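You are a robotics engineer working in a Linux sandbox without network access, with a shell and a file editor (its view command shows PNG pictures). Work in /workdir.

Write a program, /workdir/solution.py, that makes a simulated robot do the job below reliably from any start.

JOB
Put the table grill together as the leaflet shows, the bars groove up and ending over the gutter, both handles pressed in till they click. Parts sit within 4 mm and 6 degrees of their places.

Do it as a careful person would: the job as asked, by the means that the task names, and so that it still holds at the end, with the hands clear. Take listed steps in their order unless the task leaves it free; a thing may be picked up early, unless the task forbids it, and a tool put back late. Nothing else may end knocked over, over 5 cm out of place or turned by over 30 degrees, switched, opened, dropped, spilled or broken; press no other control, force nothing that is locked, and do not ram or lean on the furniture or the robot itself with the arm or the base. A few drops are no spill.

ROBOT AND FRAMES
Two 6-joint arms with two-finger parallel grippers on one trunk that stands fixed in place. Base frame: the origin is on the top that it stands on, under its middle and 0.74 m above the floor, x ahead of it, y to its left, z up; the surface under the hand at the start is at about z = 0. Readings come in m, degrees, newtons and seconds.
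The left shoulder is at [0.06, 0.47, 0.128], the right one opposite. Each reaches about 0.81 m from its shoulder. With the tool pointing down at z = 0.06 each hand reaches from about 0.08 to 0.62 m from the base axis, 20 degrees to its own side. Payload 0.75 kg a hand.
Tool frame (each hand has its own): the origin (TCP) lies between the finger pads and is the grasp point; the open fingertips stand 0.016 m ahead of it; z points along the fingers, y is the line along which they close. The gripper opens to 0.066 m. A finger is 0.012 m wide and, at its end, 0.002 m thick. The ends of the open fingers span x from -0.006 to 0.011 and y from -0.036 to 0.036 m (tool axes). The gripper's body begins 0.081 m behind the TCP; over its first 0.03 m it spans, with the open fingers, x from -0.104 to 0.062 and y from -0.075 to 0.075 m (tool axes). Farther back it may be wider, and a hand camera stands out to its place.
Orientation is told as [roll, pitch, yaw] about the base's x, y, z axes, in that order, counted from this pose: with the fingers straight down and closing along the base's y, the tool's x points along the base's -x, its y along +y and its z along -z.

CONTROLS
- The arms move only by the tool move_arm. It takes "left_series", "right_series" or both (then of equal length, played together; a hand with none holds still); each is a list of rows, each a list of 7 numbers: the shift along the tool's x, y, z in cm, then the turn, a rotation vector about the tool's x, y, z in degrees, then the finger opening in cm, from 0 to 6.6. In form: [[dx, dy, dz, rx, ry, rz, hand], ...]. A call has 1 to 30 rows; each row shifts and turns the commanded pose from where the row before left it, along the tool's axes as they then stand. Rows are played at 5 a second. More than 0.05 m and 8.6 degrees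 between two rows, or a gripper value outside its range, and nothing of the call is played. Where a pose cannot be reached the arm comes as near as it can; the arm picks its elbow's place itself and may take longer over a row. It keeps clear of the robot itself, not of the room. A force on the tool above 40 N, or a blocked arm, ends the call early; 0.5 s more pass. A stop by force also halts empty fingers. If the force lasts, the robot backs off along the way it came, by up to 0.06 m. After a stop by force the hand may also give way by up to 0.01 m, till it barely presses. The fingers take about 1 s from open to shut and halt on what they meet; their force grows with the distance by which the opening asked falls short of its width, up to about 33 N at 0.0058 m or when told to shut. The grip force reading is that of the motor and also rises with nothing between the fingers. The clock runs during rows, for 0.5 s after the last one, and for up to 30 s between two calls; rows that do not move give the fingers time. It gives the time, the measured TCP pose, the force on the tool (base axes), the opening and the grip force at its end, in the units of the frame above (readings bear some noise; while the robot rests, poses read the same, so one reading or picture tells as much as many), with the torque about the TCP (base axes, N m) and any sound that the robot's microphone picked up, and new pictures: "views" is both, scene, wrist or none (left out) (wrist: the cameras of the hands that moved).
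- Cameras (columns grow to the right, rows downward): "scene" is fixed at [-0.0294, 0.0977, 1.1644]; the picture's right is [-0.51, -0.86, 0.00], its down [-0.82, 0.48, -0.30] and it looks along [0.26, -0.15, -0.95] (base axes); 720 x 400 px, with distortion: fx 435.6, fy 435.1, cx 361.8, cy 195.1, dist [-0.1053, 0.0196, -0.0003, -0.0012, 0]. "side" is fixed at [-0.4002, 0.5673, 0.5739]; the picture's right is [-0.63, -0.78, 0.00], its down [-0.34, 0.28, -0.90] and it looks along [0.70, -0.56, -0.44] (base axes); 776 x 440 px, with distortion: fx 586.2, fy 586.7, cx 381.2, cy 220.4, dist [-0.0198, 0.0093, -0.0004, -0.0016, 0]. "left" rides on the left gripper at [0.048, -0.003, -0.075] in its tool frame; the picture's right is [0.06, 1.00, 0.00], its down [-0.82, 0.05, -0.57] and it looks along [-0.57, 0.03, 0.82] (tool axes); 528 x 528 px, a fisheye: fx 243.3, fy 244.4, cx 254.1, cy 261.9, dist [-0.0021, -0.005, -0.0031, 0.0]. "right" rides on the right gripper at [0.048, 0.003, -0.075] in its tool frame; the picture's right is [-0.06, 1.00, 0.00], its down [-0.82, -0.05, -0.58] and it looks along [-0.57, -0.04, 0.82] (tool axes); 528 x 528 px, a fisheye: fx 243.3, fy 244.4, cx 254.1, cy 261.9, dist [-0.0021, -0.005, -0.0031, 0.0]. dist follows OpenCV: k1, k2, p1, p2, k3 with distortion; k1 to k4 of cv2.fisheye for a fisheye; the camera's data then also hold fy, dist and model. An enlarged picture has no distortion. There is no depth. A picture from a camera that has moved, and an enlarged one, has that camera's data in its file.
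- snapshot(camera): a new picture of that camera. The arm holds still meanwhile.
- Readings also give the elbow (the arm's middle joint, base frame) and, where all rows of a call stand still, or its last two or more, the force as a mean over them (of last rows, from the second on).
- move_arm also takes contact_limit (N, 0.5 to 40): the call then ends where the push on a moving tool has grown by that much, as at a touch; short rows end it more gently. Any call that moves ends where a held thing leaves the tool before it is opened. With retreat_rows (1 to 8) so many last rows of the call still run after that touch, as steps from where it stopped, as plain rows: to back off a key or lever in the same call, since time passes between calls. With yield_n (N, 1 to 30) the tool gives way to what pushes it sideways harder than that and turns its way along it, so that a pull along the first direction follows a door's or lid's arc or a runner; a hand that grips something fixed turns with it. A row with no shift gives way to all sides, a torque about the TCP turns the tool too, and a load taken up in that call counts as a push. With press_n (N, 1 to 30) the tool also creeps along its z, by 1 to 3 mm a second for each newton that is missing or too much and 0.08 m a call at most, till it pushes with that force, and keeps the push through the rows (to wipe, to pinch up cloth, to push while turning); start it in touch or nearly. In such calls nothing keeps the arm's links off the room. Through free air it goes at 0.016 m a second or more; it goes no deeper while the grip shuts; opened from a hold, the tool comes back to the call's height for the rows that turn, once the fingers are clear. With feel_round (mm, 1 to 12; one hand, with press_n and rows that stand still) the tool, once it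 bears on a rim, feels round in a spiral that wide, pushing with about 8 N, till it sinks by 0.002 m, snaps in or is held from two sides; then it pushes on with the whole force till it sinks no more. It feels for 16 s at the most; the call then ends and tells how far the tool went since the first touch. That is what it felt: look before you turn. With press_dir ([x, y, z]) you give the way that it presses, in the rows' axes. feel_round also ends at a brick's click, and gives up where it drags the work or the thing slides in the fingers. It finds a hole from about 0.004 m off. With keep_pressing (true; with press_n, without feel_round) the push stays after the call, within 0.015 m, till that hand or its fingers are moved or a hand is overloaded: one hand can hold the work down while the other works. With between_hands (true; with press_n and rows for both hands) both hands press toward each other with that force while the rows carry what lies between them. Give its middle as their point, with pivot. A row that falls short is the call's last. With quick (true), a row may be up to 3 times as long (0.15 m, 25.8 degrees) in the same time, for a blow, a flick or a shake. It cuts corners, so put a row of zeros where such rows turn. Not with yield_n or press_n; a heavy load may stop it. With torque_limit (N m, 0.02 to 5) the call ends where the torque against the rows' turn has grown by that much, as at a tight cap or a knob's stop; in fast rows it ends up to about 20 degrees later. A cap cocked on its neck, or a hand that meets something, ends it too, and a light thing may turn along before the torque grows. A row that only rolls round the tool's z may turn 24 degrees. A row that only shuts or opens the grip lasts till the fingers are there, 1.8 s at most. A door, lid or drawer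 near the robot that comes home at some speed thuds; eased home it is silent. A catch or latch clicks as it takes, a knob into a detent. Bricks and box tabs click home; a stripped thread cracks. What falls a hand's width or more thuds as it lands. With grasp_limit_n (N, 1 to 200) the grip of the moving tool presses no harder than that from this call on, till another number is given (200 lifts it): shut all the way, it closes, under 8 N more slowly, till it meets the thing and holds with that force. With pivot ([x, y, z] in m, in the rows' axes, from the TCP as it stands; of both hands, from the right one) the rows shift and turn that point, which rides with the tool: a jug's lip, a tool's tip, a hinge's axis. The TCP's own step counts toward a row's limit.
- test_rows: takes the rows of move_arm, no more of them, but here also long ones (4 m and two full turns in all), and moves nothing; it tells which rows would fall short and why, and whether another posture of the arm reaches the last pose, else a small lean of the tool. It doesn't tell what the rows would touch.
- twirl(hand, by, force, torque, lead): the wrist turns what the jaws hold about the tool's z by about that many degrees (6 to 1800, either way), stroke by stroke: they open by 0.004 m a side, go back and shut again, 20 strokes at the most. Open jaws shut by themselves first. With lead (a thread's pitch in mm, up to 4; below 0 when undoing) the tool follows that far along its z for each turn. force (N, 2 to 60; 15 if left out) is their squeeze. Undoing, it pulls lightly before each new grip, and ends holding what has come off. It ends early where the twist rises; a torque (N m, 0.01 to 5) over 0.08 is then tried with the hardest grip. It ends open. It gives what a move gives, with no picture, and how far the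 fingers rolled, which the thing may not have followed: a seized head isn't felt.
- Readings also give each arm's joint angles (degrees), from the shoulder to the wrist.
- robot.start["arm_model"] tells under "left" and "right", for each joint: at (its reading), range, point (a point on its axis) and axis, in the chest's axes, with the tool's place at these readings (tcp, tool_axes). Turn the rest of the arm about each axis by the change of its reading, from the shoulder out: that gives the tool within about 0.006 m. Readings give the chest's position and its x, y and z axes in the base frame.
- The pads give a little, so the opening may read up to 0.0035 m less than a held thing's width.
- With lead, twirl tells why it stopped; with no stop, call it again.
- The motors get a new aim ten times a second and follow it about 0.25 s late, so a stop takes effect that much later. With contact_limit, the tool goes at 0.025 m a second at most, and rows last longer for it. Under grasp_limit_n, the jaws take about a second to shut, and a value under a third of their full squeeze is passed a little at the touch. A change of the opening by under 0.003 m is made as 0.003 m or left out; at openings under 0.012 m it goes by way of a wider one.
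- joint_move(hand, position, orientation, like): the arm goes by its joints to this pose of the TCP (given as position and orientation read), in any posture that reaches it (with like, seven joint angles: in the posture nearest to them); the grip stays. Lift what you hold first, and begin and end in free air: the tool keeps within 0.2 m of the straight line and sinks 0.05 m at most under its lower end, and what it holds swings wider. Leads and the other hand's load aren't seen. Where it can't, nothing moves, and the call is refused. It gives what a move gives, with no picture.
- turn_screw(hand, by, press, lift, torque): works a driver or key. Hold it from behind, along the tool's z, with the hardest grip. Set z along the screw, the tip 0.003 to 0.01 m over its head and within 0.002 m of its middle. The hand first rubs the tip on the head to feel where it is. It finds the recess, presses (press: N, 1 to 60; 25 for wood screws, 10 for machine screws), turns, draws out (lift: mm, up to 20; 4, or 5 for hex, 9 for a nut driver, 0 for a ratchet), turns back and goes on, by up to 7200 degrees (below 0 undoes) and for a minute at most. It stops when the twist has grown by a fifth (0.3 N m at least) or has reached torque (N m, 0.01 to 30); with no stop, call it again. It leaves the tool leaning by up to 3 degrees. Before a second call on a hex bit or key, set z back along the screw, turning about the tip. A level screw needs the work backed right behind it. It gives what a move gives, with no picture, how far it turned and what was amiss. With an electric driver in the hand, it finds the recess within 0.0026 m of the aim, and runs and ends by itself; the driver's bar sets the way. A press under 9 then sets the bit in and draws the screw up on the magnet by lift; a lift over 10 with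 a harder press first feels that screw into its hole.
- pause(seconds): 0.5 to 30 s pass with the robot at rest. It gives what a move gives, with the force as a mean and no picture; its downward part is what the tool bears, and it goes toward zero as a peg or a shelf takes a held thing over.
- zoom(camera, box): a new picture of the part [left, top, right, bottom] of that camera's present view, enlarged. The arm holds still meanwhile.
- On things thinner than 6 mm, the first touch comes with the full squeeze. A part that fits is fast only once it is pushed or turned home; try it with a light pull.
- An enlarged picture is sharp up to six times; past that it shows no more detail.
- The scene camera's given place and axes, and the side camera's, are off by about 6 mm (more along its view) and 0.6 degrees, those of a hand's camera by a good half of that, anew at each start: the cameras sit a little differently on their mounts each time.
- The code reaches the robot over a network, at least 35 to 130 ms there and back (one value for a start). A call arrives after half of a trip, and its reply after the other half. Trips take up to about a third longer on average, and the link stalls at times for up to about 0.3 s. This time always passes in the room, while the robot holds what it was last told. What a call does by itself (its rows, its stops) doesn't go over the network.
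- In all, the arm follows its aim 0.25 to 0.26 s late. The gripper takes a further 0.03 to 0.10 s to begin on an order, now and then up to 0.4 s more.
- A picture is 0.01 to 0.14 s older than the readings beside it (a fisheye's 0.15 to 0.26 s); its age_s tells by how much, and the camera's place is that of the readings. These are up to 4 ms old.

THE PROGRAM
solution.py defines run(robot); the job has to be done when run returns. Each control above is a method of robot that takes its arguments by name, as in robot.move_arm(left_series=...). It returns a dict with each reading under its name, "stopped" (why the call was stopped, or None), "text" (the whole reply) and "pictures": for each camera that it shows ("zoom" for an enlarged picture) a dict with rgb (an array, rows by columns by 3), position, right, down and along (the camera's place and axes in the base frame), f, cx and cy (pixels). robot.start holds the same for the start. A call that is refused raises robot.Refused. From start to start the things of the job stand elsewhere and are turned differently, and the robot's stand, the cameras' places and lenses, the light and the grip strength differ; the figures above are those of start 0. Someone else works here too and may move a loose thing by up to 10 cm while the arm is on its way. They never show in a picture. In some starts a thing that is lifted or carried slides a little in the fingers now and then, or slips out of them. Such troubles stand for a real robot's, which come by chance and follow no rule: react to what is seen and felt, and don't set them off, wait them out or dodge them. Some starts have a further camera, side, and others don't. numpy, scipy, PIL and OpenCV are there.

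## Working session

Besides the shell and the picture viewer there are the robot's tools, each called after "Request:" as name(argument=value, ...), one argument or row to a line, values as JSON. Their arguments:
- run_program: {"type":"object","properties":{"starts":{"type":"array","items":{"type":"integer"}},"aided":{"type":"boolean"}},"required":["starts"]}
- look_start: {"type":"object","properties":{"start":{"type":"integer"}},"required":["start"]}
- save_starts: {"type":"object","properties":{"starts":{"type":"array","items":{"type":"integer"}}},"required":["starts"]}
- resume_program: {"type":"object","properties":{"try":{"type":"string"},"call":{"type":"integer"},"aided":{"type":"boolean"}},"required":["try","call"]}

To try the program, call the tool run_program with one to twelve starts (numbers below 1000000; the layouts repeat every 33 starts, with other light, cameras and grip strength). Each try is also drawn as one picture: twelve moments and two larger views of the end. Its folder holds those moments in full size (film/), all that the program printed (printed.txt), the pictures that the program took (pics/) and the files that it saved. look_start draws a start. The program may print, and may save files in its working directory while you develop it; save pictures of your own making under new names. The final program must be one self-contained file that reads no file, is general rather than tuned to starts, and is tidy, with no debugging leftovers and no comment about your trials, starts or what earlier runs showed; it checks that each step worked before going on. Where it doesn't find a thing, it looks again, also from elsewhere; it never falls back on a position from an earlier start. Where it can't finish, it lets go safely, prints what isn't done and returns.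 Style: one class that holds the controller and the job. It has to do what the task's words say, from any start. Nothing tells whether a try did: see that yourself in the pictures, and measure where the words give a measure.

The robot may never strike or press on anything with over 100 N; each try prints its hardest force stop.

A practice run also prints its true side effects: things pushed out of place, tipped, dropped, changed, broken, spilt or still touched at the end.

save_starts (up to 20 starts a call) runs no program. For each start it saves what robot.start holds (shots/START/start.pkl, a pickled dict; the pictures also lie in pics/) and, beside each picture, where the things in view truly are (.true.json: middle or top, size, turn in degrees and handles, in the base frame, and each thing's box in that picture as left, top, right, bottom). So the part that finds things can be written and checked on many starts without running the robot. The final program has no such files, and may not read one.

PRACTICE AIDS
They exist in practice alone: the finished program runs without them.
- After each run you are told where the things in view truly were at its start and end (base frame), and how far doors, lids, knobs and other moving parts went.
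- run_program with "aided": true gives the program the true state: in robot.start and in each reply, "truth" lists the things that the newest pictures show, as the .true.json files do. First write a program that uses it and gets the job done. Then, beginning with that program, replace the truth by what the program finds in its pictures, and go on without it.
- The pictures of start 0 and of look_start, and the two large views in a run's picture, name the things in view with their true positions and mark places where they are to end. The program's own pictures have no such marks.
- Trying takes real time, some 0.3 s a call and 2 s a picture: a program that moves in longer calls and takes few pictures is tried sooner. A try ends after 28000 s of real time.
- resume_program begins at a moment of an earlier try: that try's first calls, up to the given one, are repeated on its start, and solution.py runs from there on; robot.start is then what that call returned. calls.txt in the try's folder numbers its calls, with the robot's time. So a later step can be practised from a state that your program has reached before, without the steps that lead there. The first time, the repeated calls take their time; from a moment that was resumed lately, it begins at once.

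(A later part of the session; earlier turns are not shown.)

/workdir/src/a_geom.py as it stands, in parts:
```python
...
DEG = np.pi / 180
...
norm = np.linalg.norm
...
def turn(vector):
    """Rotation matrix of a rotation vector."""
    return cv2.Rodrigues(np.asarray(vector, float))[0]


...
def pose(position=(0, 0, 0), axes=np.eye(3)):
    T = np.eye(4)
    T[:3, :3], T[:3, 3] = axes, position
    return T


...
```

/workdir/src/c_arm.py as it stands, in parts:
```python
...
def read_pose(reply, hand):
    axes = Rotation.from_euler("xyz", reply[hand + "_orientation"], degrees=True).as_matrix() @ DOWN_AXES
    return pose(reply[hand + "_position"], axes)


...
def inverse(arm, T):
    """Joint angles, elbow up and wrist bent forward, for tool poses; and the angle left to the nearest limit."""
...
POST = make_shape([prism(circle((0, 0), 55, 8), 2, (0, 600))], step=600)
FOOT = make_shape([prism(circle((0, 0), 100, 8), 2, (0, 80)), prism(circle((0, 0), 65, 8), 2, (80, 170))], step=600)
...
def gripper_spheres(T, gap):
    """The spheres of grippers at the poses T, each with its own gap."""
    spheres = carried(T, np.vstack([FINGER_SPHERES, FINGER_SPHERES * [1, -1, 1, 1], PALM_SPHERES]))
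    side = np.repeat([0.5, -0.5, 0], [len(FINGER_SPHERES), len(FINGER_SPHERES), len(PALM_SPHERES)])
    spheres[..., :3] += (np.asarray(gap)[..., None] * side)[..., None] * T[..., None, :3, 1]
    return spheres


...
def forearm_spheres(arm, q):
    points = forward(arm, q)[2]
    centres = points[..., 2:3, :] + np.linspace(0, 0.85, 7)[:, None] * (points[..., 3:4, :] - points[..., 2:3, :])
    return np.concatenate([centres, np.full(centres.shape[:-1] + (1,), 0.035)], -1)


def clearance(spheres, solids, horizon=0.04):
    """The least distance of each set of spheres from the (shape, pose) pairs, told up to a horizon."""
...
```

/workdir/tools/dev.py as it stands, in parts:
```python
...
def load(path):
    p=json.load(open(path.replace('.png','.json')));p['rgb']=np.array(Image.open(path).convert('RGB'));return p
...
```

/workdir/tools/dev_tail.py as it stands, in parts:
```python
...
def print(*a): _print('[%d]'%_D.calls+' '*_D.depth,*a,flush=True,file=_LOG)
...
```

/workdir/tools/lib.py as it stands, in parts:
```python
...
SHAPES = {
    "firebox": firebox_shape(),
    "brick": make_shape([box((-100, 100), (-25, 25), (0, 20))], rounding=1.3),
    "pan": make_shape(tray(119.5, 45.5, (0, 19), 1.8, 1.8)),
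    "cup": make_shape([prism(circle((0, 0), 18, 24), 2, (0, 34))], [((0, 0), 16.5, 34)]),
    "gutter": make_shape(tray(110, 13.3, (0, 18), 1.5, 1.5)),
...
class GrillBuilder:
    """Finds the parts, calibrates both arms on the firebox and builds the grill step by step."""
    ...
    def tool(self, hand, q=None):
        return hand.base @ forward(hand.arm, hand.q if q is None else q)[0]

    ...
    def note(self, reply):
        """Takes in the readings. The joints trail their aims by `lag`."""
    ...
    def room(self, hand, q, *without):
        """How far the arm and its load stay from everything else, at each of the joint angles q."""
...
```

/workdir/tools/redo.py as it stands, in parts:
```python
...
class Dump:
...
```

```bash
cd /workdir && cat >> tools/redo.py <<'E'
def builder(path):
    b=GrillBuilder.__new__(GrillBuilder);vars(b).update(pickle.load(open(path,'rb')))
    b.furniture=[(POST,np.eye(4))]+[(FOOT,pose(h.arm.shoulder*[1,1,0])) for h in b.hands];return b
def moves(run):
    M=pickle.load(open(f'/workdir/runs/{run}/moves.pkl','rb'))
    calls=[int(l.split()[0]) for l in open(f'/workdir/runs/{run}/calls.txt') if 'move_arm' in l]
    return dict(zip(calls[-len(M):],M))
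E
cat > /tmp/chk.py <<'E'
import sys;sys.path.insert(0,'tools')
from redo import *
run='029_start1';b=builder(f'runs/{run}/state_0578.pkl');M=moves(run)
b.note(M[580][1]);h=b.hands[0];h.opening=.066
T=read_pose(M[580][1],'left')
for row in [[0]*7]+M[581][0]['left_series']:
    T=T@pose(np.array(row[:3])/100,turn(np.array(row[3:6])*DEG));q=inverse(h.arm,T)[0]+h.offsets
    print(b.tool(h,q)[:3,3]*1000,b.tool(h,q)[:3,2].round(2),q/DEG,'%.0f'%(b.room(h,q)*1000),'row %.1f %.1f'%(norm(row[:3]),norm(row[3:6])))
E
OMP_NUM_THREADS=1 python3 /tmp/chk.py
```

```text
[163.2  41.7 152.5] [ 0.7 -0.4 -0.6] [-96.1   6.3 113.3  63.4  54.8 -33.2] -29 row 0.0 0.0
[173.8  39.6 148.2] [ 0.7 -0.4 -0.6] [-94.4   7.7 111.7  61.9  55.1 -32.7] -19 row 1.2 2.5
[187.9  39.8 147.5] [ 0.7 -0.3 -0.6] [-92.1   8.5 109.7  58.9  55.5 -31.8] 2 row 1.5 4.2
[208.8  40.5 146.5] [ 0.7 -0.3 -0.7] [-88.5   9.7 106.6  54.3  56.1 -30.4] 0 row 2.2 6.3
[229.5  41.8 145.6] [ 0.7 -0.2 -0.7] [-84.8  10.9 103.4  49.6  56.8 -29. ] 1 row 2.2 6.3
[250.2  43.4 145. ] [ 0.6 -0.2 -0.8] [-81.1  12.1 100.3  44.9  57.4 -27.6] -1 row 2.2 6.3
[270.9  45.3 144.8] [ 0.6 -0.1 -0.8] [-77.2  13.4  97.   40.   58.1 -26.2] -0 row 2.2 6.3
[292.   47.5 145.2] [ 0.6 -0.1 -0.8] [-73.4  14.7  93.7  35.1  58.8 -24.8] -0 row 2.3 6.3
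[313.5  50.1 146.4] [ 0.5 -0.1 -0.9] [-69.4  16.   90.3  30.   59.5 -23.3] 1 row 2.3 6.3
[335.5  53.1 148.5] [ 0.5 -0.1 -0.9] [-65.3  17.4  86.8  24.9  60.2 -21.8] 4 row 2.4 6.3
[358.4  56.7 151.7] [ 0.4 -0.1 -0.9] [-61.2  18.7  83.3  19.6  60.9 -20.2] 10 row 2.5 6.3
[382.2  61.1 156.4] [ 0.4 -0.1 -0.9] [-56.9  20.2  79.7  14.2  61.7 -18.6] 18 row 2.6 6.3
[407.2  66.7 162.5] [ 0.3 -0.2 -0.9] [-52.5  21.6  75.9   8.7  62.4 -17. ] 26 row 2.8 6.3
[433.2  73.8 170.5] [ 0.3 -0.2 -0.9] [-48.1  23.1  72.2   3.1  63.2 -15.4] 38 row 2.9 6.3
[460.2  82.9 180.3] [ 0.3 -0.3 -0.9] [-43.6  24.6  68.3  -2.6  64.  -13.7] 40 row 3.1 6.2
[484.   91.7 185.7] [ 0.2 -0.3 -0.9] [-39.7  26.3  65.1  -7.4  64.5 -12.3] 40 row 2.7 5.1
[490.2  87.1 156. ] [ 0.2 -0.3 -0.9] [-39.7  29.5  65.   -7.4  62.9 -12.3] 40 row 3.1 1.6
[493.   85.1 135.6] [ 0.2 -0.3 -0.9] [-39.7  31.7  65.   -7.4  62.  -12.3] 38 row 2.1 1.3
[494.2  84.2 125.4] [ 0.2 -0.3 -0.9] [-39.7  32.7  65.   -7.4  61.6 -12.3] 31 row 1.0 0.6
[494.2  84.2 125.4] [ 0.2 -0.3 -0.9] [-39.7  32.7  65.   -7.4  61.6 -12.3] 31 row 0.0 0.0
[494.2  84.2 125.4] [ 0.2 -0.3 -0.9] [-39.7  32.7  65.   -7.4  61.6 -12.3] 31 row 0.0 0.0
```

```bash
cd /workdir && python3 - <<'E'
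import cv2,numpy as np,glob
a=cv2.imread('runs/029_start1/o0602_weigh_up_handle.jpg');b=cv2.imread('runs/029_start1/o0614_seen_at_seat_handle.jpg')
cv2.imwrite('/tmp/h2_f.png',np.vstack([a,b]))
E
cat > /tmp/chk.py <<'E'
import sys;sys.path.insert(0,'tools')
from redo import *
run='029_start1';b=builder(f'runs/{run}/state_0578.pkl');M=moves(run)
b.note(M[580][1]);h=b.hands[0]
s=np.vstack([gripper_spheres(b.tool(h),.066),forearm_spheres(h.arm,h.q)])
print([(t.kind,round(clearance(s,[(SHAPES[t.kind],t.T)])*1000)) for t in b.things if clearance(s,[(SHAPES[t.kind],t.T)])<.039],[clearance(s,[f])*1000 for f in b.furniture])
for c in range(594,616):
    if c in M and 'left_series' in M[c][0]: r=M[c][1];print(c,r['left_finger_gap'],r['left_grip_force'],r['left_ft_force'],r['left_position'])
D=Dump(run)
for d in D.fits:
    if d['who']=='anchor' and 588<d['call']<616: print(d['call'],[(t['centre'],t['yaw'],t['tilt']) for t in d['truth'] if 'handle' in t['name']][:1])
E
OMP_NUM_THREADS=1 python3 /tmp/chk.py
```

```text
[('firebox', 24), ('rail', 36)] [np.float64(-29.140515141458234), np.float64(40.0), np.float64(40.0)]
594 0.0346 0.1 [-3.4, 2.3, -0.2] [0.522, 0.0375, 0.0705]
595 0.0157 33.2 [-2.0, 2.3, -0.4] [0.5225, 0.0367, 0.0702]
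596 0.0157 32.6 [0.9, -0.6, -1.7] [0.5217, 0.0373, 0.1103]
597 0.0157 33.4 [3.0, -2.2, 1.5] [0.4393, 0.0462, 0.2735]
598 0.0154 32.4 [0.2, 2.4, 0.7] [0.4359, 0.0087, 0.1856]
603 0.0149 33.3 [2.4, -3.8, 3.1] [0.4369, 0.0071, 0.1792]
604 0.0146 33.1 [2.1, -1.1, 3.2] [0.438, 0.0086, 0.1666]
605 0.0146 32.9 [2.0, -0.7, 3.9] [0.4381, 0.0088, 0.1627]
606 0.0146 33.0 [0.8, -0.5, 2.7] [0.4353, 0.0069, 0.1606]
607 0.0146 33.1 [0.7, -1.2, 2.7] [0.4342, 0.0053, 0.1567]
608 0.0146 32.6 [0.0, -1.6, 3.3] [0.4337, 0.0057, 0.15]
609 0.0146 33.3 [-0.8, 0.5, 6.8] [0.4344, 0.0057, 0.1455]
610 0.013 32.9 [-0.6, 0.2, 4.3] [0.4341, 0.0056, 0.135]
611 0.013 32.9 [-1.7, 0.6, 4.4] [0.4342, 0.0057, 0.1348]
615 0.013 32.8 [-0.1, -0.2, -1.8] [0.4338, 0.009, 0.1642]
589 [([0.525, 0.043, 0.04], -90.0, 0)]
600 [([0.441, 0.025, 0.154], 3.0, 10)]
602 [([0.441, 0.025, 0.154], 3.0, 10)]
612 [([0.435, 0.031, 0.129], 15.0, 64)]
613 [([0.435, 0.031, 0.129], 15.0, 64)]
```

View /tmp/h2_f.png

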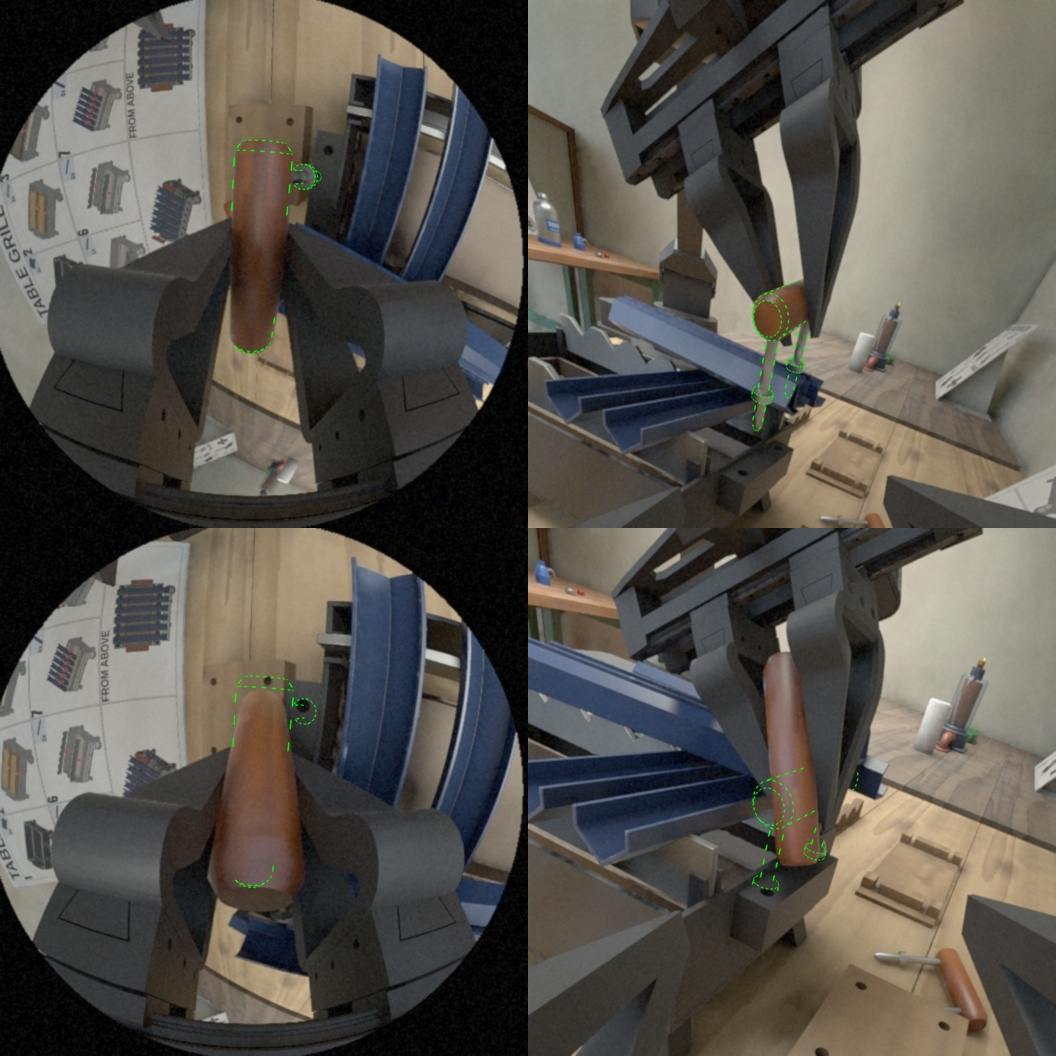

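```bash
cd /workdir && wc -l src/*.py tools/*.py
```

```text
   328 src/a_geom.py
    81 src/b_parts.py
   166 src/c_arm.py
   254 src/d_find.py
    99 src/e_steps.py
   747 src/f_job.py
    15 tools/build.py
    54 tools/collect.py
    38 tools/dev.py
   125 tools/dev_tail.py
    10 tools/ed.py
    40 tools/fitdims.py
    20 tools/layouts.py
  1685 tools/lib.py
    52 tools/mock.py
   110 tools/models0.py
    12 tools/mont.py
    30 tools/redo.py
    20 tools/sumrun.py
    33 tools/t_survey.py
     3 tools/truth.py
  3922 total
```

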